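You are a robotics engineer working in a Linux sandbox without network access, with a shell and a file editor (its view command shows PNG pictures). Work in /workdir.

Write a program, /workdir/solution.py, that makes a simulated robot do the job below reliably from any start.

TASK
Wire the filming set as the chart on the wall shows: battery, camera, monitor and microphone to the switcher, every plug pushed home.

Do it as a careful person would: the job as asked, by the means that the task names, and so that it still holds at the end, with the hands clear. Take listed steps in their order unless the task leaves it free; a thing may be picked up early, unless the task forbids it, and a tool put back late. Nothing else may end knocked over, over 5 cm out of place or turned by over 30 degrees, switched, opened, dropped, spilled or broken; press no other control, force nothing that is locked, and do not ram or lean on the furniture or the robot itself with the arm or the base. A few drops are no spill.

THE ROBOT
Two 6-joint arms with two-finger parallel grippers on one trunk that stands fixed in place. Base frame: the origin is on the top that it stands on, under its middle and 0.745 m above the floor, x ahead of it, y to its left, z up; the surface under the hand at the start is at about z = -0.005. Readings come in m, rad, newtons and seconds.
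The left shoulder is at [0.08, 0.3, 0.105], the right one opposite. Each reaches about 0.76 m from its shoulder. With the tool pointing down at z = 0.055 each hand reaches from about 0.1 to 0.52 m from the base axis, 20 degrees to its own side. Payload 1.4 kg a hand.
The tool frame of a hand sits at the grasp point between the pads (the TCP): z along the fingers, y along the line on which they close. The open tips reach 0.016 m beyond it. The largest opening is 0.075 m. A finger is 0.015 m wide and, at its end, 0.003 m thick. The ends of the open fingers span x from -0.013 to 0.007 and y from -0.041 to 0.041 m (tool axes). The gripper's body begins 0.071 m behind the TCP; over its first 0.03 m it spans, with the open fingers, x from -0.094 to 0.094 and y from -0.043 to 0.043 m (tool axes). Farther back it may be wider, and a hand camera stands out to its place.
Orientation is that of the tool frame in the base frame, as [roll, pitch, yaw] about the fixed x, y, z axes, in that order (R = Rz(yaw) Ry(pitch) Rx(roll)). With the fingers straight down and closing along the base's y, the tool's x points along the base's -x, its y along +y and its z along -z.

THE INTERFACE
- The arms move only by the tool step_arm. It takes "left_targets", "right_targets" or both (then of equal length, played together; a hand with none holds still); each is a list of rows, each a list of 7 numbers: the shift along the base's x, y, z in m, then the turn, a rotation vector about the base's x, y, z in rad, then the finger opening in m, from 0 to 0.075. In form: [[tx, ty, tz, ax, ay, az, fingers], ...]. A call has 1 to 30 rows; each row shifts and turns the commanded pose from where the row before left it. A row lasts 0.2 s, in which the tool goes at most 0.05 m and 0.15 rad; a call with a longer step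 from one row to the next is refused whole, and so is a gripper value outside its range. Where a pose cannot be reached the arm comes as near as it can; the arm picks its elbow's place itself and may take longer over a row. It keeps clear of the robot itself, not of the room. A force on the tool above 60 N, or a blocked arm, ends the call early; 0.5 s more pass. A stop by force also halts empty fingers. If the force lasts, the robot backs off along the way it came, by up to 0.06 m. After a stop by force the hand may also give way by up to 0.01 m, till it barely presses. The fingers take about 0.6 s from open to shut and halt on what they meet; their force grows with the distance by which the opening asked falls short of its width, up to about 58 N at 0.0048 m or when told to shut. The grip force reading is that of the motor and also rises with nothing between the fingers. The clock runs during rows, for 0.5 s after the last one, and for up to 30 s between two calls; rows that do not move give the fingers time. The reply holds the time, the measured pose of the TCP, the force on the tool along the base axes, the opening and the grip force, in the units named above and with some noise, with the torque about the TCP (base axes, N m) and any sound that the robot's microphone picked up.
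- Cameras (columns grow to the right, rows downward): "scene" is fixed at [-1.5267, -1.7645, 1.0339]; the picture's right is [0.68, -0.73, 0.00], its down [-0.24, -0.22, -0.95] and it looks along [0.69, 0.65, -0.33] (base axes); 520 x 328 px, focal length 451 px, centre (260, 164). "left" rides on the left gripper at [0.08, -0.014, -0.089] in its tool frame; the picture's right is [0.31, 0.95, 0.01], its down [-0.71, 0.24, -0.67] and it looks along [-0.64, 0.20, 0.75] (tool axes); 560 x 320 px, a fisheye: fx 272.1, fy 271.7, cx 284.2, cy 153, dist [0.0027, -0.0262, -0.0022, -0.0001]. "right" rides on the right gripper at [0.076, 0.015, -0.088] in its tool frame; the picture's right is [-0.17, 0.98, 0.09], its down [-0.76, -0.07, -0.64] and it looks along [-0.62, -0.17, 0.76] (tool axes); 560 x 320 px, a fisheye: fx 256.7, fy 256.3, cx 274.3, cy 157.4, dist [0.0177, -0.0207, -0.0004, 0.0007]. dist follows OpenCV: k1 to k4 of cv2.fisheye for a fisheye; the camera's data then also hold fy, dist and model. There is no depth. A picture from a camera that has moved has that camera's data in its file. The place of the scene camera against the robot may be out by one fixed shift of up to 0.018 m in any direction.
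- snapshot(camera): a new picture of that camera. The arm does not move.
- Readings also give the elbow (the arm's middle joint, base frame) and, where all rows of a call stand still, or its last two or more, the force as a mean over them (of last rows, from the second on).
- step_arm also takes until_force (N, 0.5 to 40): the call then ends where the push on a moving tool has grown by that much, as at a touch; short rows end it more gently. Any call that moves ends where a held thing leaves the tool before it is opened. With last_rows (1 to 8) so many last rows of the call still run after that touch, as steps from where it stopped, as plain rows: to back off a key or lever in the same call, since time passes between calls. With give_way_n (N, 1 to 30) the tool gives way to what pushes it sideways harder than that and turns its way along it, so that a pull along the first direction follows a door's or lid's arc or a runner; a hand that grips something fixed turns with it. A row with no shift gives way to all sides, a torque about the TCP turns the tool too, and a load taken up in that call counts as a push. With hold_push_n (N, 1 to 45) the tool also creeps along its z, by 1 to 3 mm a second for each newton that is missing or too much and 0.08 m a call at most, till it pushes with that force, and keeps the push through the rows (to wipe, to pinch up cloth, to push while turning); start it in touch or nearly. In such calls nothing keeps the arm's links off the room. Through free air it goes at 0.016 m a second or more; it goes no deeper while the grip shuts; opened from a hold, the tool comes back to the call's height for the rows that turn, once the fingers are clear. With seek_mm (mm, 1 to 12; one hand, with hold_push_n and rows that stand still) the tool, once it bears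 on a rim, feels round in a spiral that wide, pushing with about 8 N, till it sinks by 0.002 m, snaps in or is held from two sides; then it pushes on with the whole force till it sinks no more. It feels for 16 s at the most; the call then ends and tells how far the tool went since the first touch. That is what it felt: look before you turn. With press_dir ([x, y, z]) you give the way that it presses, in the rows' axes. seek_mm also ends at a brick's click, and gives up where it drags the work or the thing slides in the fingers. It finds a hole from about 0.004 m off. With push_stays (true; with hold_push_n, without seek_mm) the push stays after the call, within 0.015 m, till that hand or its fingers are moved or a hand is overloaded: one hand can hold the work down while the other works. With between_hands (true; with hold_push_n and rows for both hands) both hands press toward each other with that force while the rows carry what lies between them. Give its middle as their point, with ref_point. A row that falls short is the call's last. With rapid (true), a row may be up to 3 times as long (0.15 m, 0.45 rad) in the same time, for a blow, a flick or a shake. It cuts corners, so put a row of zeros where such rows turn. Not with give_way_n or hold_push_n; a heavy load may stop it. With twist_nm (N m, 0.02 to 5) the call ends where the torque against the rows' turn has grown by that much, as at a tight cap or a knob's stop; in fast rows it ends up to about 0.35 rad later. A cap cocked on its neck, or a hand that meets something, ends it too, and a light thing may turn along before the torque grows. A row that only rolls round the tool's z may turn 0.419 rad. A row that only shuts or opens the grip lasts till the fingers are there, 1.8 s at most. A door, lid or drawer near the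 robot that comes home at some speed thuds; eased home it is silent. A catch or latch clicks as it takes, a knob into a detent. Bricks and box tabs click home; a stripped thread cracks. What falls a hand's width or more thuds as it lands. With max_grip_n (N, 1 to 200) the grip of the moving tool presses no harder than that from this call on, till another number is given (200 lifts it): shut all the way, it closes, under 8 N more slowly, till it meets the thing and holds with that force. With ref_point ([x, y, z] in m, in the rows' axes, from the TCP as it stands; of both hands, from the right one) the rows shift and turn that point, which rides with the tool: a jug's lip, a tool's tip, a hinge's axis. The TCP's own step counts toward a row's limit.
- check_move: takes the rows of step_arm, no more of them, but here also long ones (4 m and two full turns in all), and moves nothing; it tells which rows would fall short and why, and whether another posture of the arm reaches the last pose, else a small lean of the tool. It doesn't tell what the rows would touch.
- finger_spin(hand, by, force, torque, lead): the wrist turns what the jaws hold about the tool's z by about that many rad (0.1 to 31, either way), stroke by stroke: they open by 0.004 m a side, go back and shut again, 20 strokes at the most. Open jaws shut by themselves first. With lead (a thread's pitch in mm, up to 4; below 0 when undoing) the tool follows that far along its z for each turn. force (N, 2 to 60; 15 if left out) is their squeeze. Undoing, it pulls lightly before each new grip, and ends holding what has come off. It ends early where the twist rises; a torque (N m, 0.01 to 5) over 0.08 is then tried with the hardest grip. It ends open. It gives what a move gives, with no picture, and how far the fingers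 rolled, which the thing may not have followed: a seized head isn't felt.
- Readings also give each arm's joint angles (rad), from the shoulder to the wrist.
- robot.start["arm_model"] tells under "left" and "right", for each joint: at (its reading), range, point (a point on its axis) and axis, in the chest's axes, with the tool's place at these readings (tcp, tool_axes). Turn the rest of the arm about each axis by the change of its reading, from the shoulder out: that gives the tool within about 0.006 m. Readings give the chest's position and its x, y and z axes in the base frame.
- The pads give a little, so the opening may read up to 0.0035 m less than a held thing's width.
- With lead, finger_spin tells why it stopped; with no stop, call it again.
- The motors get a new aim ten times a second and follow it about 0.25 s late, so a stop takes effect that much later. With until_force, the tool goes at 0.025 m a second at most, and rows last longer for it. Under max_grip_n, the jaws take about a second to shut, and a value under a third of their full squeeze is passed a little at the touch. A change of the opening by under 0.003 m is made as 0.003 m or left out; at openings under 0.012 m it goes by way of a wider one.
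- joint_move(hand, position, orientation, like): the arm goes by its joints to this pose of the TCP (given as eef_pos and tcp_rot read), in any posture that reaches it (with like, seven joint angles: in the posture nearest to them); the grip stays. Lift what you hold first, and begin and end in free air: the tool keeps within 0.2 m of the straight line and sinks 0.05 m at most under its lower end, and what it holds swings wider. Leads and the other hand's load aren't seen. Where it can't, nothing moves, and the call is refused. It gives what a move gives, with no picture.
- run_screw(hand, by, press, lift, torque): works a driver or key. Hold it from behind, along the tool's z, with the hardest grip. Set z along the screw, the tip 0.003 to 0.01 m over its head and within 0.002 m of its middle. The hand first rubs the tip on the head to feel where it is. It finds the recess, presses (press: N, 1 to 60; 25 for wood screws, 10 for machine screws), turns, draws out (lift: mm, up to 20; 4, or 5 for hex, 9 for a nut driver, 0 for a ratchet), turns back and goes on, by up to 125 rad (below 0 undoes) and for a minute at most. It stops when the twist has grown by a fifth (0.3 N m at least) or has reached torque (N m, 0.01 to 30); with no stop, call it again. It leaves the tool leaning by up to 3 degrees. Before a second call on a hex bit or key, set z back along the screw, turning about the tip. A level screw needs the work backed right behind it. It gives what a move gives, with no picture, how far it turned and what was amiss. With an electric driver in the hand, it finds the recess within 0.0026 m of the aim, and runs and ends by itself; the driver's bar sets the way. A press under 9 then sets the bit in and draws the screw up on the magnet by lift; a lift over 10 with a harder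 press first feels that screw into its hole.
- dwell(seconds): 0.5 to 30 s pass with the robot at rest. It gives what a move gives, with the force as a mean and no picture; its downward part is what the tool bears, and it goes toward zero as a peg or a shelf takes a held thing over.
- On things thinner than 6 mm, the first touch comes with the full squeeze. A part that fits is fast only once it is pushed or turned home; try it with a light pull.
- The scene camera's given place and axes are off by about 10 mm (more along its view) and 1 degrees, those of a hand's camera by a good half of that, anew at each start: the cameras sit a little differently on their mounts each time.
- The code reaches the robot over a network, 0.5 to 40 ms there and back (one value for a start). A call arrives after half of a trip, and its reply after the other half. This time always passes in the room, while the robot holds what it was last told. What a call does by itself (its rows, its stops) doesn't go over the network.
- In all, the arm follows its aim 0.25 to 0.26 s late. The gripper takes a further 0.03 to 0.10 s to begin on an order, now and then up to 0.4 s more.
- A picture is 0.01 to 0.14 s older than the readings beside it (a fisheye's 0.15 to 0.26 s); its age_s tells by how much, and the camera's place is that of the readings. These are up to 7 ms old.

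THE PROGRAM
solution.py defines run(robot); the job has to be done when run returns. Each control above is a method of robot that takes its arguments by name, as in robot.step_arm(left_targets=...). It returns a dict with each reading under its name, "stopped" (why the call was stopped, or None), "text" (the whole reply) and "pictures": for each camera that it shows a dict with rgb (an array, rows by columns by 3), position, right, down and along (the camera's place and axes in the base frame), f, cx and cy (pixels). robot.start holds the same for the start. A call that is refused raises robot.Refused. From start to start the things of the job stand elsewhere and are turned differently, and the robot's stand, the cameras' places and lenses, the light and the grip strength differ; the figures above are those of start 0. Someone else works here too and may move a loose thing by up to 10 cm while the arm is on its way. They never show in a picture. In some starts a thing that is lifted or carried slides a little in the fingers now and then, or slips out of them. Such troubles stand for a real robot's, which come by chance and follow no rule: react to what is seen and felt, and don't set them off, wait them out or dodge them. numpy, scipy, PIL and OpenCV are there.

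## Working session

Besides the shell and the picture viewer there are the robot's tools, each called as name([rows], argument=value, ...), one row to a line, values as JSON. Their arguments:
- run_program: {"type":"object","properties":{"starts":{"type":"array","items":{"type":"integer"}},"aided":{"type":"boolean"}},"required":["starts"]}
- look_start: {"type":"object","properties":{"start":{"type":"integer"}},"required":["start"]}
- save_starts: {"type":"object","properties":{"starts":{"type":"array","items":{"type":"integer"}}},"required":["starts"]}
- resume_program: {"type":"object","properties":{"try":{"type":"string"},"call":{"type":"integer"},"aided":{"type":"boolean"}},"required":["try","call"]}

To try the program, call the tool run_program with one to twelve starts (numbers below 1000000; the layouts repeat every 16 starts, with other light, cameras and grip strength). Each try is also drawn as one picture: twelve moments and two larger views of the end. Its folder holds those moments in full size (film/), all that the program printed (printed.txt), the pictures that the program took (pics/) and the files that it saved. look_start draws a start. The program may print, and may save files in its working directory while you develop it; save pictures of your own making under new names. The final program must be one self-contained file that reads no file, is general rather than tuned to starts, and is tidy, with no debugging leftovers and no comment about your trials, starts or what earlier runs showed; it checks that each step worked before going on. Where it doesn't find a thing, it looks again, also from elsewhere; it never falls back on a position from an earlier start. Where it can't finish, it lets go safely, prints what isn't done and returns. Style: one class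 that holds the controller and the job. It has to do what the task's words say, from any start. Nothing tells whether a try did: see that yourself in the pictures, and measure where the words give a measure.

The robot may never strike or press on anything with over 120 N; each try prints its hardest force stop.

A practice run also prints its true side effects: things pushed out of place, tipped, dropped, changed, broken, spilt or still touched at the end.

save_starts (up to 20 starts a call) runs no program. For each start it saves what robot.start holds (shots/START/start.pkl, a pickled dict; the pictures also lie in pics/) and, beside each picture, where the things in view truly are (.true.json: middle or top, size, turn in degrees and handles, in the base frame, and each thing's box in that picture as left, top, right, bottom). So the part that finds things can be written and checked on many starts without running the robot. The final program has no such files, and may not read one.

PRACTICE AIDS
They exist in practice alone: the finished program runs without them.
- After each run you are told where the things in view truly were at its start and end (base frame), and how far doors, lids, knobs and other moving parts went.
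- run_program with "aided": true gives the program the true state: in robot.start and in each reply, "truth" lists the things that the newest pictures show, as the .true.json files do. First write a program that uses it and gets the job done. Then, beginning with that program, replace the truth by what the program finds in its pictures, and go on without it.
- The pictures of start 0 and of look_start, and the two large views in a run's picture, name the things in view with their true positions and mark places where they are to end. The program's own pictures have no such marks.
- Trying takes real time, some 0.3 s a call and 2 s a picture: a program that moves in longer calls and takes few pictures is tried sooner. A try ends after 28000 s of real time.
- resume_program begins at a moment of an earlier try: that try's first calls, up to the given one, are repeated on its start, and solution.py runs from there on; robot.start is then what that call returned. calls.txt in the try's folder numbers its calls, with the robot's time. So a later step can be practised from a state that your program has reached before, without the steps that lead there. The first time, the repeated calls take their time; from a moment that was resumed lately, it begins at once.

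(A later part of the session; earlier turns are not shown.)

```bash
cd /workdir && cat src/d_leads.py src/f_insert.py src/d_wall.py
```

```text
    # ---------------------------------------------------------------- finding the leads

    def cover(self, view, eye, solids):
        """The pixels that convex solids cover, each given by points on its surface."""
        mask = np.zeros(view.grey.shape, np.uint8)
        for points in solids:
            points = points[(points - eye[0]) @ eye[1][:, 2] > 0.25 * length(points - eye[0])]
            if len(points):
                cv2.fillConvexPoly(mask, cv2.convexHull(self.project(view, eye, points).round().astype(np.int32)), 1)
        return mask > 0

    @staticmethod
    def skin(centres, radii):
        ways = grid(*[[-1, -0.001, 1]] * 3)
        return (centres[:, None] + radii[:, None, None] * ways / length(ways)[:, None]).reshape(-1, 3)

    @staticmethod
    def lattice(box, count, margin=0.0):
        return box[:3] + grid(*[np.linspace(-1, 1, count)] * 3) * (box[3:6] + margin) @ turn(-UP * box[6])

    def finger_cover(self, view, sides=(1, -1), margin=0.0015):
        finger = self.skin(FINGER_BALLS[:, :3] - TOE + [0, view.opening / 2, 0], FINGER_BALLS[:, 3] + margin)
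        return self.cover(view, self.eye_on_hand(view.hand), [finger * [1, side, 1] for side in sides])

    def paint(self, view):
        """Work out where a view shows the table, and how much each pixel there looks like each lead."""
        if view.paints:
            return view.paints
        eye, solids = self.eye(view), []
        rays = self.rays(view, eye, np.stack(np.meshgrid(*map(np.arange, view.grey.shape[::-1])), -1))
        view.ranges = (eye[0][2] - self.table - 0.006) / np.maximum(-rays[..., 2], 1e-3)
        view.ground = eye[0] + rays * view.ranges[..., None]
        for boxes, lowest in ((self.obstacles(), 0.012), (self.blocks({'battery'} & set(self.gear)), 0)):
            solids += [np.maximum(self.lattice(np.array(box), 5, 0.003), [-1, -1, self.table + lowest]) for box in boxes]
        centres, radii = view.other_arm
        solids += [self.skin(centres[part], radii[part]) for part in np.split(np.arange(len(radii)), [11, 22, 35])]
        bare = ((view.ranges < 0.55) & (rays[..., 2] < -0.3) & (cv2.erode(view.rgb.max(2), np.ones((5, 5))) > 12)
                & ~self.cover(view, eye, solids) & ~self.finger_cover(view))
        view.bare = bare.astype(np.float32)
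        rgb = view.rgb / (np.median(view.rgb[bare], 0) if bare.any() else 128)
        view.tones = {colour: rgb @ np.float32(lead.tint) for colour, lead in LEADS.items()}
        for colour, tone in view.tones.items():
            view.paints[colour] = np.clip(4 * tone / (rgb.max(2) + 0.15) - 0.8, 0, 1) * bare
        light = usual = rgb.min(2)
        filled = np.where(bare, np.maximum(light, 0.85), cv2.dilate(light * bare, np.ones((9, 9))))
        for size in (91, 61, 41, 27, 19):
            wide = cv2.morphologyEx(filled, cv2.MORPH_OPEN, np.ones((size, size)))
            usual = np.where(size > np.minimum(0.028 * view.focal[0] / view.ranges, 90), wide, usual)
        usual = np.maximum(1.06 * usual, cv2.medianBlur(np.uint8(np.where(bare, 100 * light.clip(0.85, 2.5), 100)), 61) / np.float32(100))
        step = np.maximum(cv2.dilate(light, np.ones((5, 5))) / usual - 1, 0.28)
        coloured = cv2.dilate(sum(view.paints.values()) - view.paints['white'], np.ones((3, 3)))
        view.tones['white'] = 1.5 * np.where(coloured > 0.3, 1.1 * usual, light)
        view.paints['white'] = np.clip(2 * (light / usual - 1) / step - 0.5, 0, 1) * bare
        return view.paints

    def plug_shape(self, colour):
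        """Points on the edges of a plug's body: x towards its tip, y to the left, z up."""
        half = np.array(LEADS[colour].half)
        if LEADS[colour].kind == 'video':
            signs, ways = grid(*[[-1, 1]] * 3), grid(*[[0, 1]] * 3)[1:]
            points = signs[:, None] * (half - 1.8 + 1.8 * ways / length(ways)[:, None])
        else:
            points = half * np.array([np.c_[np.full(24, end), circle(24)] for end in (-1, 1)])
        return points.reshape(-1, 3) * self.scale / 1000

    def outline(self, view, eye, points, count):
        """Pixels along the outlines of sets of points, with their outward normals and the length each stands for."""
        pixels = self.project(view, eye, points)
        corners = np.take_along_axis(pixels, np.argmax(pixels @ circle(24).T, -2)[..., None], -2)[..., None, :]
        sides = np.roll(corners, -1, -3) - corners
        spans = length(sides) + 1e-9
        return corners + sides * (np.arange(count)[:, None] + 0.5) / count, sides[..., ::-1] * [1, -1] / spans[..., None], spans / count

    def lying(self, view, colour, poses):
        """Middles and edge points of plugs that show over a spot (x, y) with some yaw, rise, roll and gap to the table."""
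        points = self.plug_shape(colour) @ np.swapaxes(heading(*poses[:, 2:4].T) @ heading(0, 0, poses[:, 4]), 1, 2)
        eye, heights = self.eye(view)[0], self.table + np.abs(poses[:, 5:]) - points[..., 2:].min(1)
        sights = np.c_[poses[:, :2], np.full(len(poses), self.table + 0.0065)] - eye
        middles = (eye + sights * (heights - eye[2]) / sights[:, 2:])[:, None]
        return middles, middles + points

    def plug_score(self, view, colour, poses):
        """How well the outlines of plugs in these poses fit a view, up to 1."""
        eye, paint, tone = self.eye(view), self.paint(view)[colour], view.tones[colour]
        middles, points = self.lying(view, colour, poses)
        pixels, normals, spans = self.outline(view, eye, points, 4)
        normals *= max(1.2, 0.0008 * view.focal[0] / length(middles[0, 0] - eye[0]))
        step = self.sample(tone, pixels - normals) - self.sample(tone, pixels + normals)
        inward = self.project(view, eye, middles + 0.003 * UP)[:, None] - pixels
        filled = self.sample(paint, pixels + inward * (0.55 if colour == 'white' else 0.3))
        scores = np.average(np.mean(step / np.hypot(step, 0.15) - 0.5 * (1 - filled), 2), 1, spans[..., 0])
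        return scores - np.abs(poses[:, 3:]) @ [0.05, 0.02, 2]

    def trace(self, view, colour, place):
        """Follow the cord from a plug for as long as it shows: x, y and the yaw back to the plug, every 10 mm."""
        eye, paints = self.eye(view), self.paint(view)
        hidden = np.maximum(1 - view.bare, sum(paints.values()) - paints[colour])
        point, yaw = np.r_[place[:2], self.table + 0.004] - 0.02 * ahead(place[2]), place[2]
        cord, bends, blind = [], np.radians(np.arange(-88, 89, 4)), 0
        while blind < 4 and len(cord) < 40:
            line = point - np.linspace(0.006, 0.018, 5)[:, None, None] * ahead(yaw + bends)
            flank = np.cross(line - eye[0], ahead(yaw + bends))
            flank *= 0.007 / length(flank)[..., None]
            middle, *flanks = (self.sample(paints[colour], self.project(view, eye, line + side * flank)) for side in (0, 1, -1))
            seen = (middle - np.maximum(*flanks)).mean(0)
            best = np.argmax(np.convolve(seen, [0.1, 0.25, 0.3, 0.25, 0.1], 'same') - 0.2 * np.abs(bends) - 0.3 * (np.abs(bends) > 0.7))
            if seen[best] + self.sample(hidden, self.project(view, eye, line[:, best])).mean() < 0.3:
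                break
            yaw += bends[best]
            point = point - 0.01 * ahead(yaw)
            blind = 0 if seen[best] > 0.45 else blind + 1
            if not blind:
                cord.append([*point[:2], yaw])
        return np.reshape(cord, (-1, 3))

    def find_plugs(self, view, colour):
        """The plugs of this colour that lie on the table in a view, the clearest first."""
        paint, plugs = self.paint(view)[colour], []
        depth = cv2.distanceTransform((paint > 0.5).astype(np.uint8), cv2.DIST_L2, 5) * view.ranges / view.focal[0]
        for _ in range(25):
            pixel = np.unravel_index(np.argmax(depth), depth.shape)
            if depth[pixel] < (0.003 if colour == 'white' else 0.004):
                break
            depth[length(view.ground - view.ground[pixel]) < 0.02] = 0
            fits = partial(self.plug_score, view, colour)
            score, pose = climb(fits, np.r_[view.ground[pixel][:2], 0, 0, 0, 0], FLAT_SPREAD, count=120)
            if (0.55 if colour == 'white' else 0.2) < score < 0.9:
                better, other = climb(fits, pose, ASKEW_SPREAD, rounds=16)
                score, pose = (better - 0.03, other) if better - 0.03 > score else (score, pose)
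            middle, yaws = self.lying(view, colour, pose[None])[0][0, 0], pose[2] + [0, np.pi]
            necks = middle - np.multiply.outer(np.outer([1, -1], np.linspace(0.017, 0.025, 5)), heading(*pose[2:4])[:, 0])
            necks = self.sample(paint, self.project(view, self.eye(view), necks)).mean(1)
            cords = [self.trace(view, colour, np.r_[pose[:2], yaw]) for yaw in yaws]
            rear = np.argmax([min(len(cord), 6) for cord in cords] + necks * (1 if colour == 'white' else 10))
            if score > 0.6 and (len(cords[rear]) >= 2 or colour != 'white' and necks[rear] > 0.6):
                score += 0.01 * min(len(cords[rear]), 6) - 0.6 * max(view.ranges[pixel] - 0.3, 0)
                plugs.append(Record(colour=colour, place=np.r_[middle[:2], yaws[rear]], score=score, view=view, cord=cords[rear],
                                    rolled=LEADS[colour].kind == 'video' and abs(pose[4]) > 0.4, pose=pose))
        return self.distinct(plugs)

    @staticmethod
    def distinct(plugs):
        kept = []
        for plug in sorted(plugs, key=lambda plug: -plug.score):
            if all(length(plug.place[:2] - other.place[:2]) > 0.025 for other in kept):
                kept.append(plug)
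        return kept
    # ---------------------------------------------------------------- plugging in

    def in_hand(self, seat):
        """The middle and the axes, in the tool frame, of a held plug that sits so far off its usual seat."""
        level = attitude(0.0, self.held.tilt).T
        return (seat[..., :3] - GRIP_POINT) @ level.T, level @ heading(seat[..., 3], seat[..., 4], seat[..., 5])

    def gauge(self, views):
        """Fit the held plug's seat in the fingers to its outline and the rim of its rear end."""
        colour, eye = self.held.colour, self.eye_on_hand(views[0].hand)
        shape, clear = self.plug_shape(colour), 1 - np.float32(self.finger_cover(views[0], [np.sign(eye[0][1])], -0.0003))
        tones = np.dstack([view.grey if colour == 'white' else view.rgb @ np.float32(LEADS[colour].tint) for view in views])
        lights = np.dstack([view.rgb.max(2) for view in views])

        def score(seats):
            middles, axes = self.in_hand(seats)
            total = -0.004 * np.minimum(length(seats / SEAT_SPREAD) ** 2, 8 + length(seats / SLIP_SPREAD) ** 2)
            for points, image, weight in ((shape, tones, 0.75), (shape[shape[:, 0] < 0], lights, 0.25)):
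                pixels, normals, spans = self.outline(views[0], eye, middles[:, None] + points @ np.swapaxes(axes, 1, 2), 5)
                step = self.sample(image, pixels - normals) - self.sample(image, pixels + normals)
                edge = np.mean(step / np.hypot(step, 50) if image is tones else np.abs(step) / np.hypot(step, 8), -1)
                seen = self.sample(clear, pixels - 1.5 * normals)
                total += weight * np.average(np.mean(edge * seen + 0.6 * (1 - seen), 2), 1, spans[..., 0])
            return total

        searches = (self.held.seat, 2 * SEAT_SPREAD), (self.held.seat, 2 * SLIP_SPREAD), (DEEP_SEAT, SLIP_SPREAD)
        quality, self.held.seat = max((climb(score, *search, rounds=16) for search in searches), key=lambda found: found[0])
        return quality

    def pin(self):
        """The length of the held plug's metal tip."""
        return LEADS[self.held.colour].tip * self.scale / 1000

    def plug_pose(self, socket, offset):
        """The hand's pose that lines the held plug up with a socket, its tip so far in, to the left and up."""
        (middle, axes), way = self.in_hand(self.held.seat), heading(self.gear[socket[0]][3])
        nose = LEADS[self.held.colour].half[0] * self.scale / 1000 + self.pin()
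        return self.socket(*socket) + way @ (np.subtract(offset, [nose, 0, 0]) - middle @ axes), way @ axes.T

    def tilts(self, hand, socket, colour):
        """The tilts at which a hand can push a plug home in this socket, the best first."""
        place = self.gear[socket[0]]
        home = self.socket(*socket) + heading(place[3]) @ (GRIP_POINT - [0.0135, 0, 0])
        frames, opening, way = attitude(place[3], TILTS), self.width(colour) + 0.01, ahead(place[3])
        room = np.minimum(self.room(hand, home, frames, opening), self.room(hand, home + 0.04 * UP - STANDOFF * way, frames, opening) + 0.002)
        reach = self.leeway(hand, self.posture(hand, home + min(0.08, self.run_out(place) + 0.025) * way, frames))
        return [TILTS[i] for i in np.argsort(-np.minimum(room, 0.007), kind='stable') if room[i] > 0.002 and reach[i] > 0.05]

    def press(self, hand, toes, frames, forces):
        """Go through one pose or several while pushing with these forces, by aiming the soft joints beyond them."""
        toes, forces, _ = np.broadcast_arrays(np.atleast_2d(toes), forces, frames[..., 0])
        joints = self.posture(hand, toes, frames)
        if self.leeway(hand, joints).min() < -0.02:
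            return False
        _, _, points, axes = self.chain(hand, joints)
        torques = np.sum(np.cross((toes + frames @ [-0.007, 0, -0.003])[:, None] - points, forces[:, None]) * axes, -1)
        goals = np.vstack([self.aim[hand], joints - self.offsets(hand, joints - self.error[hand][:6]) + torques / STIFFNESS])
        return self.drive(hand, np.vstack([np.linspace(a, b, 3 + int(np.abs(b - a).max() / 0.06))[1:]
                                           for a, b in zip(goals, goals[1:])]), still=2)

    def push(self, hand, socket, toe, frame, most):
        """Push the held plug in, ever harder while nothing yields, up to a force. Tells whether it snapped home."""
        place, snaps, force = self.gear[socket[0]], self.snaps, 2
        yaw, left = place[3], min(0.1, self.run_out(place)) + self.pin() + 0.03
        self.aim[hand] = self.motors(hand)
        while force <= most and left > 0 and self.holds_square(hand, 0.004) and self.snaps == snaps:
            frames, forces = frame, [force]
            if force > STEADY_PUSH:
                frames, forces = turn(WIGGLE @ heading(-yaw)) @ frame, [force] * (len(WIGGLE) - 1) + [STEADY_PUSH]
            if not self.press(hand, toe + 0.0005 * ahead(yaw), frames, np.outer(forces, ahead(yaw) - 0.12 * UP)):
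                break
            gone, aside, _ = (self.pose(hand)[0] - toe) @ heading(yaw)
            aside -= np.clip(aside, -0.003, 0.003)
            swivel = -aside / (DEPTH + 0.02)  # gear that squares itself on the batten turns about its rear
            toe, frame, yaw = toe + heading(yaw) @ [gone, aside, 0], turn(swivel * UP) @ frame, yaw + swivel
            force += (gone < 0.002) * (2 if force < STEADY_PUSH else 4)
            left -= gone
        self.press(hand, *self.pose(hand), 0 * UP)
        self.gear[socket[0]] = np.r_[place[:3], yaw]
        self.gear[socket[0]][:2] += (self.tip(hand) - (self.snaps > snaps) * self.pin() * ahead(yaw) - self.socket(*socket))[:2]
        return self.snaps > snaps

    def sight(self, view, socket, depth):
        """Correct a face's place, by up to depth along its way, by the print that the fingers leave free, if it shows."""
        name, eye = socket[0], self.eye(view)
        place, drawing, half = self.gear[name], self.drawings[name], GEAR[name].width / 2 - 3
        middle, axes = self.in_hand(self.held.seat)
        plug = middle + (self.plug_shape(self.held.colour) * [2, 1.3, 1.4] - [0.01, 0, 0]) @ axes.T
        free = np.float32(~self.finger_cover(view) & ~self.cover(view, self.eye_on_hand(view.hand), [plug]))
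        image = view.grey - cv2.GaussianBlur(view.grey * free, (0, 0), 8) / (cv2.GaussianBlur(free, (0, 0), 8) + 1e-6)
        image *= free / np.sqrt(cv2.GaussianBlur(free * image ** 2, (0, 0), 12) + 25)
        spots = grid(np.arange(-half, half, 1.2), np.arange(-24, 32, 1.2))
        spots = spots[length(self.on_face(place, *spots.T) - self.socket(*socket)) < 0.1]
        sheet = cv2.GaussianBlur(drawing.sheet, (0, 0), 1.3) - cv2.GaussianBlur(drawing.sheet, (0, 0), 8)
        points, ink = self.on_face(place, *spots.T), self.sample(sheet, 2 * (spots + [drawing.middle, 50]) - 0.5)
        pixels, ways = self.project(view, eye, points), heading(place[3]).T
        slopes = np.float32(self.project(view, eye, points + 0.001 * ways[:, None]) - pixels) / 0.001

        def score(shifts):
            seen = self.sample(image, np.float32(pixels) + np.tensordot(np.float32(shifts), slopes, 1))
            return seen @ ink / (length(seen) * length(ink) + 1e-9) - 0.02 * np.sum((shifts / spread) ** 2, 1)

        spread = np.array([depth, 0.003 + depth / 2, 0.003])
        quality, shift = climb(score, np.zeros(3), spread, rounds=9)
        if quality > 0.2:
            self.gear[name] = place + np.r_[shift @ ways, 0]
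        return quality > 0.2

    def tip(self, hand):
        """Where the held plug's tip is."""
        (toe, frame), (middle, axes) = self.pose(hand), self.in_hand(self.held.seat)
        return toe + frame @ (middle + axes[:, 0] * (LEADS[self.held.colour].half[0] * self.scale / 1000 + self.pin()))

    def line_up(self, hand, socket, offset):
        """Bring the held plug's tip before a socket, this far off its middle. Tells whether both could be seen."""
        name = socket[0]
        over = self.plug_pose(socket, [self.pin() - STANDOFF, 0, 0.04])
        if not (self.holds_square(hand) and self.travel(hand, *over, 0.03, self.held.tether, still=2) and self.holds_square(hand)):
            return False
        above = self.look(hand)
        if reading := self.track(above, name, self.gear[name]):
            self.gear[name] = reading[1]
        if self.gauge([above]) < 0.33:
            return False
        if not (reading or self.sight(above, socket, 0.006)):
            self.astray.add(name)
            return False
        if self.room(hand, *self.plug_pose(socket, [self.pin(), 0, 0]), self.held.width) < -0.003:
            return False
        self.settle(hand, *self.plug_pose(socket, offset + [-0.01, 0, 0.003]), 0.001, 2)
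        before = self.look(hand)
        self.sight(before, socket, 0.002)
        self.gauge([above, before])
        return (self.settle(hand, *self.plug_pose(socket, offset + [-0.007, 0, 0]), 0.0004, 2)
                and self.settle(hand, *self.plug_pose(socket, offset + [-0.004, 0, 0]), 0.0004, 5))

    def draw_back(self, hand, socket):
        """Draw the held plug back from a socket. Tells whether it came free, leaving the gear behind."""
        (toe, frame), way, back, gaps = self.pose(hand), ahead(self.gear[socket[0]][3]), self.pin() + 0.012, []
        for stroke in (back, back + 0.016):
            self.shift(hand, toe - stroke * way, frame, 0.008, still=2)
            self.gear[socket[0]][:2] += (self.tip(hand) + (sum(gaps) + 0.007) * way - self.socket(*socket))[:2]
            self.sight(self.look(hand), socket, back - 0.004)
            gaps.append((self.socket(*socket) - self.tip(hand)) @ way)
            if gaps[-1] > min(0.005, gaps[0] + 0.007) or not self.holds_square(hand, 0.004):
                return True
        return False

    def plug_in(self, hand, socket):
        """Push the held plug into a socket, trying round the spot where the socket shows. Tells whether it is in."""
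        for aside, up in PROBES:
            offset = np.array([0, aside, up]) / 1000
            if not self.line_up(hand, socket, offset):
                break
            if not self.push(hand, socket, *self.plug_pose(socket, offset), PUSHES[0]):
                if self.draw_back(hand, socket):
                    continue
                if not self.push(hand, socket, *self.pose(hand), PUSHES[1]):
                    self.stuck.add(socket)
            self.seated[socket] = self.held.colour
            self.let_go(hand)
            return True
        return False

    def press_home(self, socket):
        """Grip a plug in its socket and push it, or find it gone. Tells whether it had been short of home."""
        colour = self.seated.pop(socket)
        for hand in sorted(SIDE, key=lambda hand: -SIDE[hand] * self.socket(*socket)[1]):
            for tilt in self.tilts(hand, socket, colour):
                self.park(OTHER[hand])
                self.held = Record(colour=colour, width=self.width(colour), tilt=tilt, seat=np.zeros(6))
                self.grip[hand] = self.held.width + 0.014
                if self.travel(hand, *self.plug_pose(socket, [self.pin() - 0.02, 0, 0.04]), still=2):
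                    self.watch(self.look(hand))
                    self.settle(hand, *self.plug_pose(socket, [self.pin() - 0.005, 0, 0.018]), 0.001, 3)
                    self.settle(hand, *self.plug_pose(socket, [self.pin() - 0.005, 0, 0]), 0.001, 3)
                    self.fingers(hand, 0)
                    gone = not self.holds_square(hand, 0.004)
                    amiss = gone or self.push(hand, socket, *self.pose(hand), PUSHES[socket in self.stuck])
                    self.let_go(hand)
                    self.watch(self.look(hand))
                    self.seated |= {} if gone else {socket: colour}
                    self.stuck -= {socket} if amiss else set()
                    return amiss
        self.seated[socket] = colour
        return False

    # ---------------------------------------------------------------- reading the chart

    def lettering(self, texts, left, top, right, bottom):
        """The fine detail of dark texts within these bounds (mm), at 2 mm to a pixel."""
        sheet = np.zeros(((bottom - top) * DOTS // 4, (right - left) * DOTS // 4), np.float32)
        for text, x, y, size in texts:
            self.draw_text(sheet, text, (x - left) / 4, (y - top) / 4, size / 4, -100)
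        return self.detail(cv2.GaussianBlur(cv2.resize(sheet, None, fx=2 / DOTS, fy=2 / DOTS, interpolation=cv2.INTER_AREA), (0, 0), 0.8))

    def read_chart(self, views):
        """Find the chart, and the batten by it. Returns the switcher's socket for each name that could be read."""
        eyes, switcher = [self.eye(view) for view in views], self.gear['switcher']
        gear = [self.lattice(np.array(box), 5, 0.004) for box in self.blocks(self.gear)]
        prints = [self.detail(view.grey) * (~self.finger_cover(view, margin=0.004) & ~self.cover(view, eye, gear))
                  for view, eye in zip(views, eyes)]

        def wall(place, wider, higher):
            xs, ys = np.arange(-303 - wider, 88 + wider, 2), np.arange(-95 - higher, 192 + higher, 2)
            points = self.on_face(place, *np.meshgrid(xs, ys), 1)
            return sum(self.sample(image, self.project(view, eye, points)) for view, eye, image in zip(views, eyes, prints))

        def match(place, back, yaw, wider, higher):
            place = place + np.r_[back * ahead(place[3]), yaw]
            _, score, _, (i, j) = cv2.minMaxLoc(cv2.matchTemplate(wall(place, wider, higher), model, cv2.TM_CCORR))
            return score, *self.on_face(place, 2 * i - wider, 2 * j - higher, 1), place[3]

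        place, model = np.r_[self.on_face(switcher, 80, -220), switcher[3]], self.lettering(CHART_HEADINGS + CHART_LABELS, *CHART)
        place = np.array(max(match(place, *trial, 160, 40) for trial in grid(np.arange(0.22, 0.43, 0.02), [-0.12, 0, 0.12]))[1:])
        for step in 0.8 ** np.arange(9):
            place = np.array(max(match(place, *trial, 10, 10) for trial in step * grid([-0.012, 0, 0.012], [-0.06, 0, 0.06]))[1:])
            column, names, chart = wall(place, 0, 0)[:, :88], [], {}
            for name, size in CHART_NAMES.items():
                word = self.lettering([(name.upper(), 0, 0, size)], -72, -12, 72, 12)
                scores = cv2.matchTemplate(column, word, cv2.TM_CCOEFF_NORMED)
                rows = sorted((scores[int(y / 2) + 39:int(y / 2) + 46].max(), label, y) for label, _, y, _ in CHART_LABELS)
                if rows[-1][0] > max(0.5, rows[-2][0] + 0.08):
                    chart[name] = rows[-1][1]
                    names.append((name.upper(), -217, rows[-1][2], size))
            model = self.lettering(CHART_HEADINGS + CHART_LABELS + names, *CHART)
        self.batten = np.r_[place[:3] + heading(place[3]) @ BATTEN, place[3]]
        return chart
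```

```bash
cd /workdir && cat src/c_faces.py; cat dev/wrap.py; cat dev/mk.sh dev/lg2.sh dev/off.py dev/res.py dev/ed.py
```

```text
    # ---------------------------------------------------------------- cameras

    @staticmethod
    def camera_axes(picture):
        return Rotation.from_matrix(np.stack([picture['right'], picture['down'], picture['along']], 1)).as_matrix()

    def mount(self, hand):
        """Where a camera is said to sit on its hand."""
        picture, (toe, frame) = self.robot.start['pictures'][hand], self.pose(hand)
        return (picture['position'] - toe) @ frame, frame.T @ self.camera_axes(picture)

    def look(self, hand):
        picture = self.listen(self.robot.snapshot(camera=hand))['pictures'][hand]
        offset, axes = self.mounts[hand]
        frame = self.camera_axes(picture) @ axes.T
        rgb = cv2.GaussianBlur(np.asarray(picture['rgb'], np.float32), (0, 0), 0.5)
        return Record(hand=hand, rgb=rgb, grey=rgb.min(2), opening=self.reading[hand + '_opening'],
                      motors=self.posture(hand, picture['position'] - frame @ offset, frame, NO_ERROR),
                      focal=np.array([picture['f'], picture['fy']]), centre=np.array([picture['cx'], picture['cy']]),
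                      bend=np.r_[picture['dist'][::-1], 1], marks={}, paints={},
                      other_arm=self.balls(OTHER[hand], self.joints(OTHER[hand]), self.grip[OTHER[hand]]))

    def eye(self, view, error=None):
        """The true place and axes of the camera that took a view."""
        error = self.error[view.hand] if error is None else error
        toe, frame, _, _ = self.chain(view.hand, view.motors + self.offsets(view.hand, view.motors, error), error)
        offset, axes = self.eye_on_hand(view.hand, error)
        return toe + frame @ offset, frame @ axes

    def eye_on_hand(self, hand, error=None):
        error = self.error[hand] if error is None else error
        return self.mounts[hand][0] + error[9:12], turn(error[6:9]) @ self.mounts[hand][1]

    @staticmethod
    def project(view, eye, points):
        local = (points - eye[0]) @ eye[1]
        aside = np.hypot(local[..., 0], local[..., 1]) + 1e-12
        angle = np.arctan2(aside, local[..., 2])
        return view.centre + view.focal * local[..., :2] * (angle * np.polyval(view.bend, angle ** 2) / aside)[..., None]

    @staticmethod
    def rays(view, eye, pixels):
        flat = (pixels - view.centre) / view.focal
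        angle = radius = length(flat) + 1e-12
        for _ in range(8):
            angle = np.minimum(radius / np.polyval(view.bend, angle ** 2), 1.6)
        return np.concatenate([flat * (np.sin(angle) / radius)[..., None], np.cos(angle)[..., None]], -1) @ eye[1].T

    @staticmethod
    def sample(image, pixels):
        rows = pixels.astype(np.float32).reshape(len(pixels), -1, 2)
        return cv2.remap(image, rows, None, cv2.INTER_CUBIC).reshape(pixels.shape[:-1] + image.shape[2:])

    # ---------------------------------------------------------------- finding the gear by its printed faces

    @staticmethod
    def draw_text(sheet, text, x, y, size, ink):
        """Write text centred on (x, y), all in mm. Returns where each letter begins and ends."""
        x -= size * sum(LETTER_WIDTH[letter] for letter in text) / 2
        stroke, spans = 0.135 * size, []
        for letter in text:
            width = LETTER_WIDTH[letter] * size
            if letter != ' ':
                rows, columns = np.nonzero(cv2.putText(np.zeros((200, 200), np.uint8), letter, (20, 170), 0, 5, 255))
                inner = width - stroke - size * (0.02 if letter in 'AVWYT' else 0.11)
                xs = x + width / 2 + (columns - (columns.min() + columns.max()) / 2) / max(np.ptp(columns), 1) * inner
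                ys = y + (rows - (rows.min() + rows.max()) / 2) / np.ptp(rows) * (0.7 * size - stroke)
                for dot in zip(xs * DOTS, ys * DOTS):
                    cv2.circle(sheet, (int(dot[0]), int(dot[1])), int(stroke * DOTS / 2), ink, -1)
                spans.append((x, x + width))
            x += width
        return np.array(spans)

    def draw_face(self, name):
        """A drawing of a face, centred on its row of sockets, and its landmarks: x, y, half width, half height."""
        gear, middle = GEAR[name], GEAR[name].width // 2 + 20
        sheet, marks = np.zeros((100 * DOTS, 2 * middle * DOTS), np.float32), []
        x, y = np.meshgrid((np.arange(sheet.shape[1]) + 0.5) / DOTS - middle, (np.arange(100 * DOTS) + 0.5) / DOTS - 50)
        texts = [(name.upper(), 0, 24.5, gear.name_size, 0.55)]
        for across, kind, label, size in gear.sockets:
            half = 12 if kind == 'video' else 8
            hole = ((np.abs(x - across) < 7.3) & (np.abs(y) < 2.8) if kind == 'video'
                    else np.hypot(x - across, y) < (3 if kind == 'power' else 3.5))
            sheet[(np.abs(x - across) < half) & (np.abs(y) < 8) & ~hole] = 0.8
            marks.append((across, 0, half + 2.5, 10.5))
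            texts.append((label, across, -15.8, size, 1.0))
        for text, across, down, size, ink in texts:
            spans = self.draw_text(sheet, text, middle + across, 50 + down, size, ink) - middle
            marks += [((part[0, 0] + part[-1, 1]) / 2, down, (part[-1, 1] - part[0, 0]) / 2 + 0.5, 0.35 * size + 2)
                      for part in np.array_split(spans, len(spans) // 2)]
        return Record(sheet=cv2.resize(sheet, None, fx=2 / DOTS, fy=2 / DOTS, interpolation=cv2.INTER_AREA),
                      marks=np.array(marks), middle=middle)

    def on_face(self, place, x, y, scale=None):
        """Base points of a face's points, x to the right and y down (mm)."""
        x, y = np.asarray(x)[..., None], np.asarray(y)[..., None]
        return place[:3] + (scale or self.scale) / 1000 * (x * ahead(place[3] - np.pi / 2) - y * UP)

    def match_marks(self, view, eye, name, place, reach):
        """Find a face's landmarks within reach (mm) of where they should be: x, y, column, row, score."""
        drawing, found, slack = self.drawings[name], [], int(2 * reach)
        x, y = np.meshgrid(np.arange(0.25 - drawing.middle, drawing.middle, 0.5), np.arange(-49.75, 50, 0.5))
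        pixels = self.project(view, eye, self.on_face(place, x, y))
        image, mid = self.sample(view.grey, pixels), 2 * drawing.middle
        blur = np.minimum(6, 1 / length(pixels[[100, 101], [mid + 1, mid]] - pixels[100, mid]))
        model = cv2.GaussianBlur(drawing.sheet, (0, 0), sigmaX=blur[0], sigmaY=blur[1])
        for across, down, half_x, half_y in drawing.marks:
            x0, x1 = int(mid + 2 * (across - half_x)), int(mid + 2 * (across + half_x)) + 1
            y0, y1 = int(100 + 2 * (down - half_y)), int(100 + 2 * (down + half_y)) + 1
            score = cv2.matchTemplate(image[y0 - slack:y1 + slack, x0 - slack:x1 + slack], model[y0:y1, x0:x1],
                                      cv2.TM_CCOEFF_NORMED)
            _, best, _, (i, j) = cv2.minMaxLoc(score)
            if best > 0.75 and 0 < min(i, j) and max(i, j) < 2 * slack:
                di, dj = ((b - a) / (2 * (2 * best - a - b) + 1e-9)
                          for a, b in (score[j, [i - 1, i + 1]], score[[j - 1, j + 1], i]))
                point = self.on_face(place, across + (i + di - slack) / 2, down + (j + dj - slack) / 2)
                found.append([across, down, *self.project(view, eye, point), best])
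        return np.reshape(found, (-1, 5))

    def read_face(self, view, name, place):
        """The landmarks of a face that shows about where place puts it, and its place by them; or None."""
        eye = first = self.eye(view)
        to_face = place[:3] - eye[0]
        if (length(to_face) > 0.48 or to_face @ ahead(place[3]) < 0.4 * length(to_face)
                or to_face @ eye[1][:, 2] < 0.4 * length(to_face)):
            return None

        def moved(change):
            spin = turn(change[:3])
            return place[:3] - spin @ to_face + change[3:], spin @ first[1]

        def misses(change):
            return self.project(view, moved(change), self.on_face(place, *marks[:, :2].T)) - marks[:, 2:4]

        change = np.zeros(6)
        for reach in (5, 4, 2.5, 2):
            marks = self.match_marks(view, eye, name, place, reach)
            if len(marks) < 3:
                return None
            change = fit(lambda c: misses(c).ravel() / 0.3, change, 0, np.r_[0.04, 0.04, 0.2, [0.02] * 3], (20, 6, 2, 2))
            eye = moved(change)
        marks = marks[length(misses(change)) < 1.2]
        if len(marks) < 4 or np.ptp(marks[:, 1]) < 10:
            return None
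        return marks, place - np.r_[change[3:], change[2]]

    @staticmethod
    def detail(image):
        """The fine detail of an image, with strong contrasts evened out."""
        image = cv2.GaussianBlur(image, (0, 0), 0.7) - cv2.GaussianBlur(image, (0, 0), 4)
        return image / np.sqrt(cv2.GaussianBlur(image ** 2, (0, 0), 8) + 25)

    def search_faces(self, view, names):
        """Scan upright planes of all bearings and distances for faces. Returns the best guesses for each."""
        eye, models, guesses = self.eye(view), {}, {name: [] for name in names}
        for name in names:
            sheet, mid = cv2.GaussianBlur(self.drawings[name].sheet, (0, 0), 2), 2 * self.drawings[name].middle
            models[name] = self.detail(cv2.resize(sheet[1:199, mid - 99:mid + 99], (66, 66), interpolation=cv2.INTER_AREA))[18:55, 9:57]
        for yaw in np.radians(np.arange(-105, 106, 15)):
            for distance in 0.11 * 1.09 ** np.arange(16):
                half = min(1900 * distance, 1000 * np.sqrt(0.47 ** 2 - distance ** 2))
                plane = np.r_[(eye[0] + distance * ahead(yaw))[:2], self.table + SOCKET_HEIGHT, yaw]
                xs, ys = np.arange(-half, half, 1.5), np.arange(-62, 73, 1.5)
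                xs = xs[np.all(np.abs(self.project(view, eye, self.on_face(plane, xs, 0)) - view.centre) < [280, 190], 1)]
                if len(xs) < 50:
                    continue
                image = self.detail(self.sample(view.grey, self.project(view, eye, self.on_face(plane, *np.meshgrid(xs, ys)))))
                energy = np.sqrt(cv2.matchTemplate(image ** 2 + 0.02, np.ones((37, 48), np.float32), cv2.TM_CCORR))
                for name, model in models.items():
                    scores = cv2.matchTemplate(image, model / np.linalg.norm(model), cv2.TM_CCORR) / energy
                    _, score, _, (i, j) = cv2.minMaxLoc(scores)
                    guesses[name].append([score, *self.on_face(plane, xs[i] + 35.25, ys[j] + 21.75), yaw])
        return {name: [np.array(guess[1:]) for guess in sorted(rows, reverse=True)[:4] if guess[0] > 0.45]
                for name, rows in guesses.items()}

    def discover(self, views, names):
        """Search views for these pieces of gear; a face goes to the piece whose drawing fits it best."""
        sightings = []
        for view in views:
            for name, guesses in self.search_faces(view, names).items():
                for marks, place in filter(None, (self.read_face(view, name, guess) for guess in guesses)):
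                    sightings.append((marks[:, 4].sum() / len(self.drawings[name].marks), name, place))
        found = []
        for quality, name, place in sorted(sightings, key=lambda sighting: -sighting[0]):
            others = self.blocks(other for other in self.gear if other in found or other not in names)
            taken = others and self.distances(place[:3] + 0.05 * ahead(place[3]), np.array(others)).min() < 0.015
            if name not in found and not taken and quality > (0.55 if name == 'switcher' else 0.7):
                self.gear[name] = place
                found.append(name)
        return found

    def find_toes(self, hand, views):
        """The pixels of the open fingers' toes: where the fingertips' edges show in all these views."""
        views = [view for view in views if view.hand == hand]
        slopes = np.array([np.gradient(np.log(view.rgb.mean(2) + 10))[::-1] for view in views])
        toes = []
        for side in (1, -1):
            corners = self.project(views[0], self.eye_on_hand(hand), (FINGERTIP + [0, WIDE / 2, 0]) * [1, side, 1])
            left, top = corners[0].astype(int) - 60
            score = np.zeros((120, 120), np.float32)
            for a, b in corners[[[0, 1], [1, 2], [0, 3], [3, 4]]] - corners[0]:
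                across = np.array([b[1] - a[1], a[0] - b[0]]) / length(b - a)
                edge = np.mean(np.tensordot(across, slopes, (0, 1)) ** 2 / (np.sum(slopes ** 2, 1) + 0.05 ** 2) ** 0.7, 0)
                for point in np.linspace(a, b, int(length(b - a)) + 2):
                    score += cv2.getRectSubPix(edge.astype(np.float32), (120, 120), point + [left + 59.5, top + 59.5])
            best = cv2.minMaxLoc(cv2.resize(score, None, fx=4, fy=4, interpolation=cv2.INTER_CUBIC))[3]
            toes.append((np.array(best) - 1.5) / 4 + [left, top])
        return np.array(toes)

    def calibrate(self, views):
        """Fit the arms' and cameras' errors, the gear's places and the scale to all landmarks in these views."""
        for view in views:
            for name, place in self.gear.items():
                if name not in view.marks and (reading := self.track(view, name, place)):
                    view.marks[name] = reading[0]
        views, names = [view for view in views if view.marks], list(self.gear)
        places = np.ravel([self.gear[name][[0, 1, 3]] for name in names])

        def unpack(x):
            return (dict(zip(SIDE, x[:36].reshape(2, 18))),
                    {name: np.r_[a, b, x[36], yaw] for name, (a, b, yaw) in zip(names, x[38:].reshape(-1, 3))})

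        def misses(x):
            (errors, gear), rows = unpack(x), []
            for view in views:
                eye = self.eye(view, errors[view.hand])
                for name, marks in view.marks.items():
                    rows.append(self.project(view, eye, self.on_face(gear[name], *marks[:, :2].T, x[37])) - marks[:, 2:4])
            for view, toes in self.toes:
                tips = np.array([[0, WIDE / 2, 0], [0, -WIDE / 2, 0]])
                rows.append(self.project(view, self.eye_on_hand(view.hand, errors[view.hand]), tips) - toes)
            return np.concatenate(rows).ravel() / 0.7

        x = fit(misses, np.r_[*self.error.values(), self.table + SOCKET_HEIGHT * self.scale, self.scale, places],
                np.r_[USUAL_ERROR, USUAL_ERROR, 0.036, 1, places],
                np.r_[ERROR_SPREAD, ERROR_SPREAD, 0.01, 0.05, [0.1, 0.1, 1] * len(names)], (100, 20, 5, 2, 1.5, 1.5))
        self.error, self.gear = unpack(x)
        self.table, self.scale = x[36] - SOCKET_HEIGHT * x[37], x[37]

    def track(self, view, name, place):
        """Read a face that stands within a few centimetres of place."""
        eye, drawing = self.eye(view), self.drawings[name]
        xs, ys = np.arange(-drawing.middle - 29.5, drawing.middle + 30), np.arange(-69.5, 70)
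        image = self.detail(self.sample(view.grey, self.project(view, eye, self.on_face(place, *np.meshgrid(xs, ys)))))
        model = self.detail(cv2.resize(drawing.sheet, None, fx=0.5, fy=0.5, interpolation=cv2.INTER_AREA))
        i, j = cv2.minMaxLoc(cv2.matchTemplate(image, cv2.GaussianBlur(model, (0, 0), 1)[26:-16, 22:-22], cv2.TM_CCORR))[3]
        reading = self.read_face(view, name, np.r_[self.on_face(place, i - 52, j - 46), place[3]])
        return reading if reading and len(reading[0]) > 0.35 * len(drawing.marks) else None



import pickle, builtins, time, traceback, copy
np.set_printoptions(precision=1, suppress=True, linewidth=220)
def log(*a):
    with open('log.txt', 'a') as f: builtins.print(*a, file=f)
d = np.radians
def mm(v): return '[' + ' '.join('%.1f' % (x * 1e3) for x in np.ravel(v)) + ']'
def cm(v): return '[' + ' '.join('%.0f' % (x * 1e3) for x in np.ravel(v)) + ']'
def dg(v): return '<' + ' '.join('%.0f' % ((np.degrees(x) + 180) % 360 - 180) for x in np.ravel(v)) + '>'
class Proxy:
    def __init__(s, r):
        s.r = r; s.start = {k: v for k, v in r.start.items() if k != 'truth'}; s.Refused = r.Refused; s.truth = []; s.calls = 0; s.moves = []; s.last = {}
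        st = dict(s.start); st['pictures'] = {h: {k: v for k, v in p.items() if k != 'rgb'} for h, p in st['pictures'].items()}; pickle.dump(st, open('start.pkl', 'wb'))
    def snapshot(s, **k):
        o = s.r.snapshot(**k); s.calls += 1; s.truth = o.get('truth') or []; s.pic = dict(o['pictures'][k['camera']]); s.pic['rgb'] = np.array(s.pic['rgb'])
        for t in s.truth:
            if t['name'] in GEAR:
                p = np.r_[np.array(t['centre'])[:2] * 1e3, (t['yaw'] + 270) % 360 - 180]; q = s.last.setdefault(t['name'], p)
                if np.abs(p - q).max() > 8: log('      ~', t['name'], cm(q / 1e3), cm(p / 1e3)); s.last[t['name']] = p
        return o
    def step_arm(s, **k):
        o = s.r.step_arm(**k); s.calls += 1; s.truth = o.get('truth') or s.truth
        s.moves.append((k, {a: v for a, v in o.items() if a not in ('pictures', 'truth', 'text')}))
        if o.get('heard') or (o['stopped'] and 'until_force' not in k): log('    !', s.calls, o.get('heard'), str(o['stopped'])[:90], [f.name for f in traceback.extract_stack() if f.name not in ('drive', 'follow', 'step_arm')][-4:])
        return o
class Dev(Wirer):
    n = 0; target = None
    def look(self, h):
        v = super().look(h); v.n = self.n; tag = traceback.extract_stack()[-2].name
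        pickle.dump(dict(tag=tag, hand=h, pic=self.robot.pic, truth=self.robot.truth, call=self.robot.calls, o={k: x for k, x in self.reading.items() if k not in ('pictures', 'truth')},
                         state={k: getattr(self, k) for k in ('error', 'gear', 'table', 'scale', 'seated', 'held', 'grip', 'target', 'batten', 'stuck')}), open(f's{self.n:03d}.pkl', 'wb')); self.n += 1
        return v
    def tgear(self, name):
        for t in self.robot.truth:
            if t['name'] == name:
                a = d(t['yaw'] + 90); k = max(t['size']) / {'switcher': .254, 'battery': .148, 'camera': .146, 'monitor': .194, 'microphone': .21}[name]
                return np.r_[(np.array(t['centre']) - ahead(a) * t['size'][1] / 2)[:2], t['foot_top_z'][0] + 0.0407 * k, a], k
    def tplug(self, col, near):
        T = [t for t in self.robot.truth if t['name'] == col + ' plug']
        if T:
            t = min(T, key=lambda t: length(np.array(t['centre'])[:2] - near[:2])); return np.array(t['centre']), d(t['yaw'] + 90), d(t['tilt'] - 90), t['size'][2]
    def rel(self, h):
        g, p = self.tgear(self.target[0]), self.tplug(self.held.colour, self.pose(h)[0])
        if not (g and p): return ''
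        u = next(s[0] for s in GEAR[self.target[0]].sockets if s[2] == self.target[1]); S = g[0][:3] + ahead(g[0][3] - np.pi / 2) * u * g[1] / 1e3
        return mm((p[0] + heading(p[1], p[2])[:, 0] * p[3] / 2 - S) @ heading(g[0][3])) + dg([p[1] - g[0][3], p[2]])
    def travel(self, h, toe, frame, *a, **k):
        p = self.pose(h)[0]; r = super().travel(h, toe, frame, *a, **k)
        if not r: log('    NO TRAVEL #%d' % self.n, h, cm(p), cm(toe), dg(self.posture(h, np.asarray(toe, float), frame)), 'at', cm(self.pose(h)[0]), traceback.extract_stack()[-2].name)
        return r
    def calibrate(self, V):
        r = super().calibrate(V); log('cal k %.3f table %.1f' % (self.scale, self.table * 1e3), ' '.join(n[:3] + cm(g[:2]) + dg(g[3]) for n, g in self.gear.items()))
    def search(self, *a):
        P = super().search(*a); log(' search #%d' % self.n, ' '.join('%s%s%s%.2f' % (p.colour[0], cm(p.place[:2]), dg(p.place[2]) + 'R' * int(p.rolled), p.score) for p in sum(P[0].values(), []))); return P
    def straighten(self, s):
        b = self.batten; self.td = ''; self.tr = []; self.p0 = np.zeros(3), np.eye(3); g = self.gear[s.name]; super().straighten(s); log('DO STAND', s.name, *[cm(((p - b)[:3] @ heading(b[3]))[:2]) + dg(p[3] - b[3]) for p in (g, self.gear[s.name])], self.td)
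    def press_home(self, s):
        self.target = s; self.td = self.gs = ''; r = super().press_home(s); self.target = None; log('  PRESS_HOME #%d' % self.n, s, r, self.td); return r
    def carry_out(self, c):
        log('DO call %d #%d t%.0f' % (self.robot.calls, self.n, self.reading['t']), c.hand, c.plug.colour, cm(c.spot[:2]), dg(c.spot[2]), 'way', dg(c.way), 'cord' * c.on_cord, c.socket if not c.goals else 'to ' + cm(c.goals[0][0][:2]) + dg(np.arctan2(*c.goals[0][2][1::-1])), 'cost %.1f' % c.cost)
        super().carry_out(c); log('  ==> STUCK' if c.socket in self.stuck else '  ==> SEATED' if c.socket in self.seated else '  ==> -')
    def touch_down(self, h, toe, frame):
        r = super().touch_down(h, toe, frame); self.td = mm(self.pose(h)[0] - toe); return r
    def fingers(self, h, o):
        r = super().fingers(h, o)
        if o == 0: self.td += ' shut' + mm(r)
        return r
    def take(self, g):
        self.td = ''; r = super().take(g); log('  take', bool(r), self.td, r and dg(r.way) + cm(r.opening)); return r
    def gauge(self, V):
        q = super().gauge(V); self.gs += ' #%d q%.2f' % (V[-1].n, q) + (mm(self.held.seat[:3]) + dg(self.held.seat[3:5])) * (len(V) > 1); return q
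    def sight(self, v, s, depth):
        g = self.gear[s[0]].copy(); r = super().sight(v, s, depth); self.gs += ' sight%d' % r + mm((self.gear[s[0]] - g)[:3] @ heading(g[3]))
        if depth > .01: log('    after', self.gs, mm((self.tip(v.hand) - self.socket(*s)) @ heading(g[3])), 'true', self.rel(v.hand)); self.gs = ''
        return r
    def plug_in(self, h, s):
        self.target = s; self.gs = ''; r = super().plug_in(h, s); self.target = None
        if self.gs: log('  ', self.gs)
        return r
    def push(self, h, so, toe, frame, *a):
        way = ahead(self.gear[so[0]][3]); self.tr = []; self.p0 = toe, np.array([way, np.cross(UP, way), UP]); s = mm(self.p0[1] @ (self.pose(h)[0] - toe)) + ' true' + (self.rel(h) if self.target else '')
        r = super().push(h, so, toe, frame, *a); log('  ', self.gs, 'push', s.split('true')[1], 'SNAP' * r, self.tr[-2] if len(self.tr) > 1 else ''); self.gs = ''
        with open('push.txt', 'a') as f: builtins.print(self.target, self.robot.calls, s, *self.tr, sep='\n  ', file=f)
        return r
    def press(self, h, toe, frame, F):
        r = super().press(h, toe, frame, F); self.tr.append('%.0f' % length(np.atleast_2d(F)[0, :2]) + mm(self.p0[1] @ (self.pose(h)[0] - self.p0[0])) + (self.rel(h) if self.target else '') + 'F' + cm(self.p0[1] @ self.reading[h + '_wrist_force'] / 1e3)); return r
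def run(robot):
    w = Dev(Proxy(robot)); t = time.time()
    try: w.run()
    except Exception: log(traceback.format_exc()); print('EXCEPTION')
    pickle.dump(w.robot.moves, open('moves.pkl', 'wb')); log('END seated', len(w.seated), 'calls', w.robot.calls, 'pics', w.n, 't %.0f real %.0f' % (w.reading['t'], time.time() - t))
#!/bin/bash
cd /workdir; if [ "$1" = final ]; then cat src/*.py > solution.py; else cat src/[a-y]_*.py dev/wrap.py $1 > solution.py; fi; python -m py_compile solution.py && wc -l solution.py; rm -rf __pycache__
#!/bin/bash
# shorter still
/workdir/dev/lg.sh "$@" | sed -E 's/ sight1\[[^]]*\]//g; s/ #[0-9]+ q0\.[5-9][0-9](\[[^]]*\]<[^>]*>)?//g; s/T \[[^]]*\] shut(\[[^]]*\]) <[^>]*>\[[0-9]+\]/T\1/; s/push [^ ]+ [^ ]+ [^ ]+ [^ ]+ SNAP ([0-9]+)\[[^F]*F\[[^]]*\]/SNAP\1/; s/\.\. //; s/ +/ /g; s/; the commanded pose is now the( measured)?//g'
import sys,glob,pickle,time
exec(''.join(open(f).read() for f in sorted(glob.glob('/workdir/src/[a-y]_*.py'))))
np.set_printoptions(precision=2,suppress=True,linewidth=200); d=np.radians
def load(run):
    L=[pickle.load(open(f,'rb')) for f in sorted(glob.glob(f'/workdir/runs/{run}/s[0-9]*.pkl'))]; n=int(run.split('start')[1])
    import os
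    class Rb:
        start=pickle.load(open(f'/workdir/runs/{run}/start.pkl' if os.path.exists(f'/workdir/runs/{run}/start.pkl') else f'/workdir/shots/{n}/start.pkl','rb'))
        def snapshot(s,camera): return {'pictures':{camera:s.pic}}
    w=Wirer(Rb()); V=[]; w.true={}
    for r in L:
        w.robot.pic=r['pic']; w.reading=r['o']; v=w.look(r['hand']); v.rec=r; v.tag=r['tag']; V.append(v)
        for t in r['truth'] or []:
            if t['name'] in GEAR and t['name'] not in w.true:
                a=d(t['yaw']+90); k=max(t['size'])/{'switcher':.254,'battery':.148,'camera':.146,'monitor':.194,'microphone':.21}[t['name']]; w.tk=k if t['name']=='switcher' else getattr(w,'tk',k); w.tz=t['foot_top_z'][0]
                c=np.array(t['centre'])-ahead(a)*t['size'][1]/2; w.true[t['name']]=np.r_[c[:2],w.tz+.041*k,a]
    return w,V

def at(run,i):
    """the Wirer and the view as they were at picture i of a run"""
    r=pickle.load(open(f'/workdir/runs/{run}/s{i:03d}.pkl','rb'))
    class Rb:
        start=pickle.load(open(f'/workdir/runs/{run}/start.pkl','rb'))
        def snapshot(s,camera): return {'pictures':{camera:r['pic']}}
    w=Wirer(Rb()); w.__dict__.update(r['state']); w.reading=r['o']; v=w.look(r['hand']); v.rec=r; return w,v
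def moves(run,a,b):
    w,_=at(run,len(glob.glob(f'/workdir/runs/{run}/s[0-9]*.pkl'))-1); M=pickle.load(open(f'/workdir/runs/{run}/moves.pkl','rb'))
    for k,o in M:
        if a<=o['t']<=b:
            h='left' if 'left_targets' in k else 'right'; w.reading=o; p,R=w.pose(h); q=w.joints(h)
            print('%.0f'%o['t'],h[0],len(k[h+'_targets']),np.round(p*1e3,1),np.round(np.degrees(q)),'cl %.0f'%(1e3*w.clearance(h,q,o[h+'_opening'])),np.round(o[h+'_wrist_force']),'op %.1f'%(o[h+'_opening']*1e3),str(o['stopped'] or '')[:60])
def survey_views(run,n=24,last=24):
    w,_=at(run,last); V=[at(run,i)[1] for i in range(n)]; return w,V
"""res.py RUN PIC BODYFILE: a dev solution that starts with the state saved at picture PIC"""
import sys,pickle,base64,glob,subprocess
run,i,body=sys.argv[1],int(sys.argv[2]),open(sys.argv[3]).read()
r=pickle.load(open(f'/workdir/runs/{run}/s{i:03d}.pkl','rb')); st=pickle.load(open(f'/workdir/runs/{run}/start.pkl','rb'))
blob=base64.b64encode(pickle.dumps((st,r['state']))).decode()
open('/tmp/res_tail.py','w').write(f'''
def run(robot):
    import base64
    st, state = pickle.loads(base64.b64decode("{blob}")); p = Proxy.__new__(Proxy); p.__dict__.update(r=robot, start=st, Refused=robot.Refused, truth=robot.start.get('truth') or [], calls=0, moves=[], last={{}})
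    pickle.dump(st, open('start.pkl', 'wb')); w = Dev(p); w.__dict__.update(state); w.reading = robot.start; w.aim = {{h: w.motors(h) for h in SIDE}}; w.gs = w.td = ''
    try: body(w, p)
    except Exception: log(traceback.format_exc()); print('EXCEPTION')
    pickle.dump(w.robot.moves, open('moves.pkl', 'wb')); log('END seated', len(w.seated), 'calls', p.calls)
{body}''')
subprocess.run(['/workdir/dev/mk.sh','/tmp/res_tail.py']); print('picture at call',r['call'])
import glob,re
FILES=lambda: sorted(glob.glob('/workdir/src/*.py'))
def sub(*pairs,f=None):
    """replace unique strings in whichever src file holds them; warns and goes on"""
    for a,b in zip(pairs[::2],pairs[1::2]):
        hits=[(g,open(g).read()) for g in ([f] if f else FILES())]; n=sum(s.count(a) for _,s in hits)
        if n!=1: print('!! SUB',n,repr(a[:70])); continue
        for g,s in hits:
            if a in s: open(g,'w').write(s.replace(a,b))
def wrap(*pairs): sub(*pairs,f='/workdir/dev/wrap.py')
def method(name,text):
    """replace a whole method (with its decorator) in whichever src file holds it"""
    for f in FILES():
        s=open(f).read(); m=re.search(r'(    @\w+\n)?    def '+name+r'\(.*?(?=\n    (def |@|# ---)|\Z)',s,re.S)
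        if m:
            open(f,'w').write(s[:m.start()]+text.strip('\n')+'\n'*bool(text)+s[m.end()+(not text):]); return
    print('!! METHOD',name)
```

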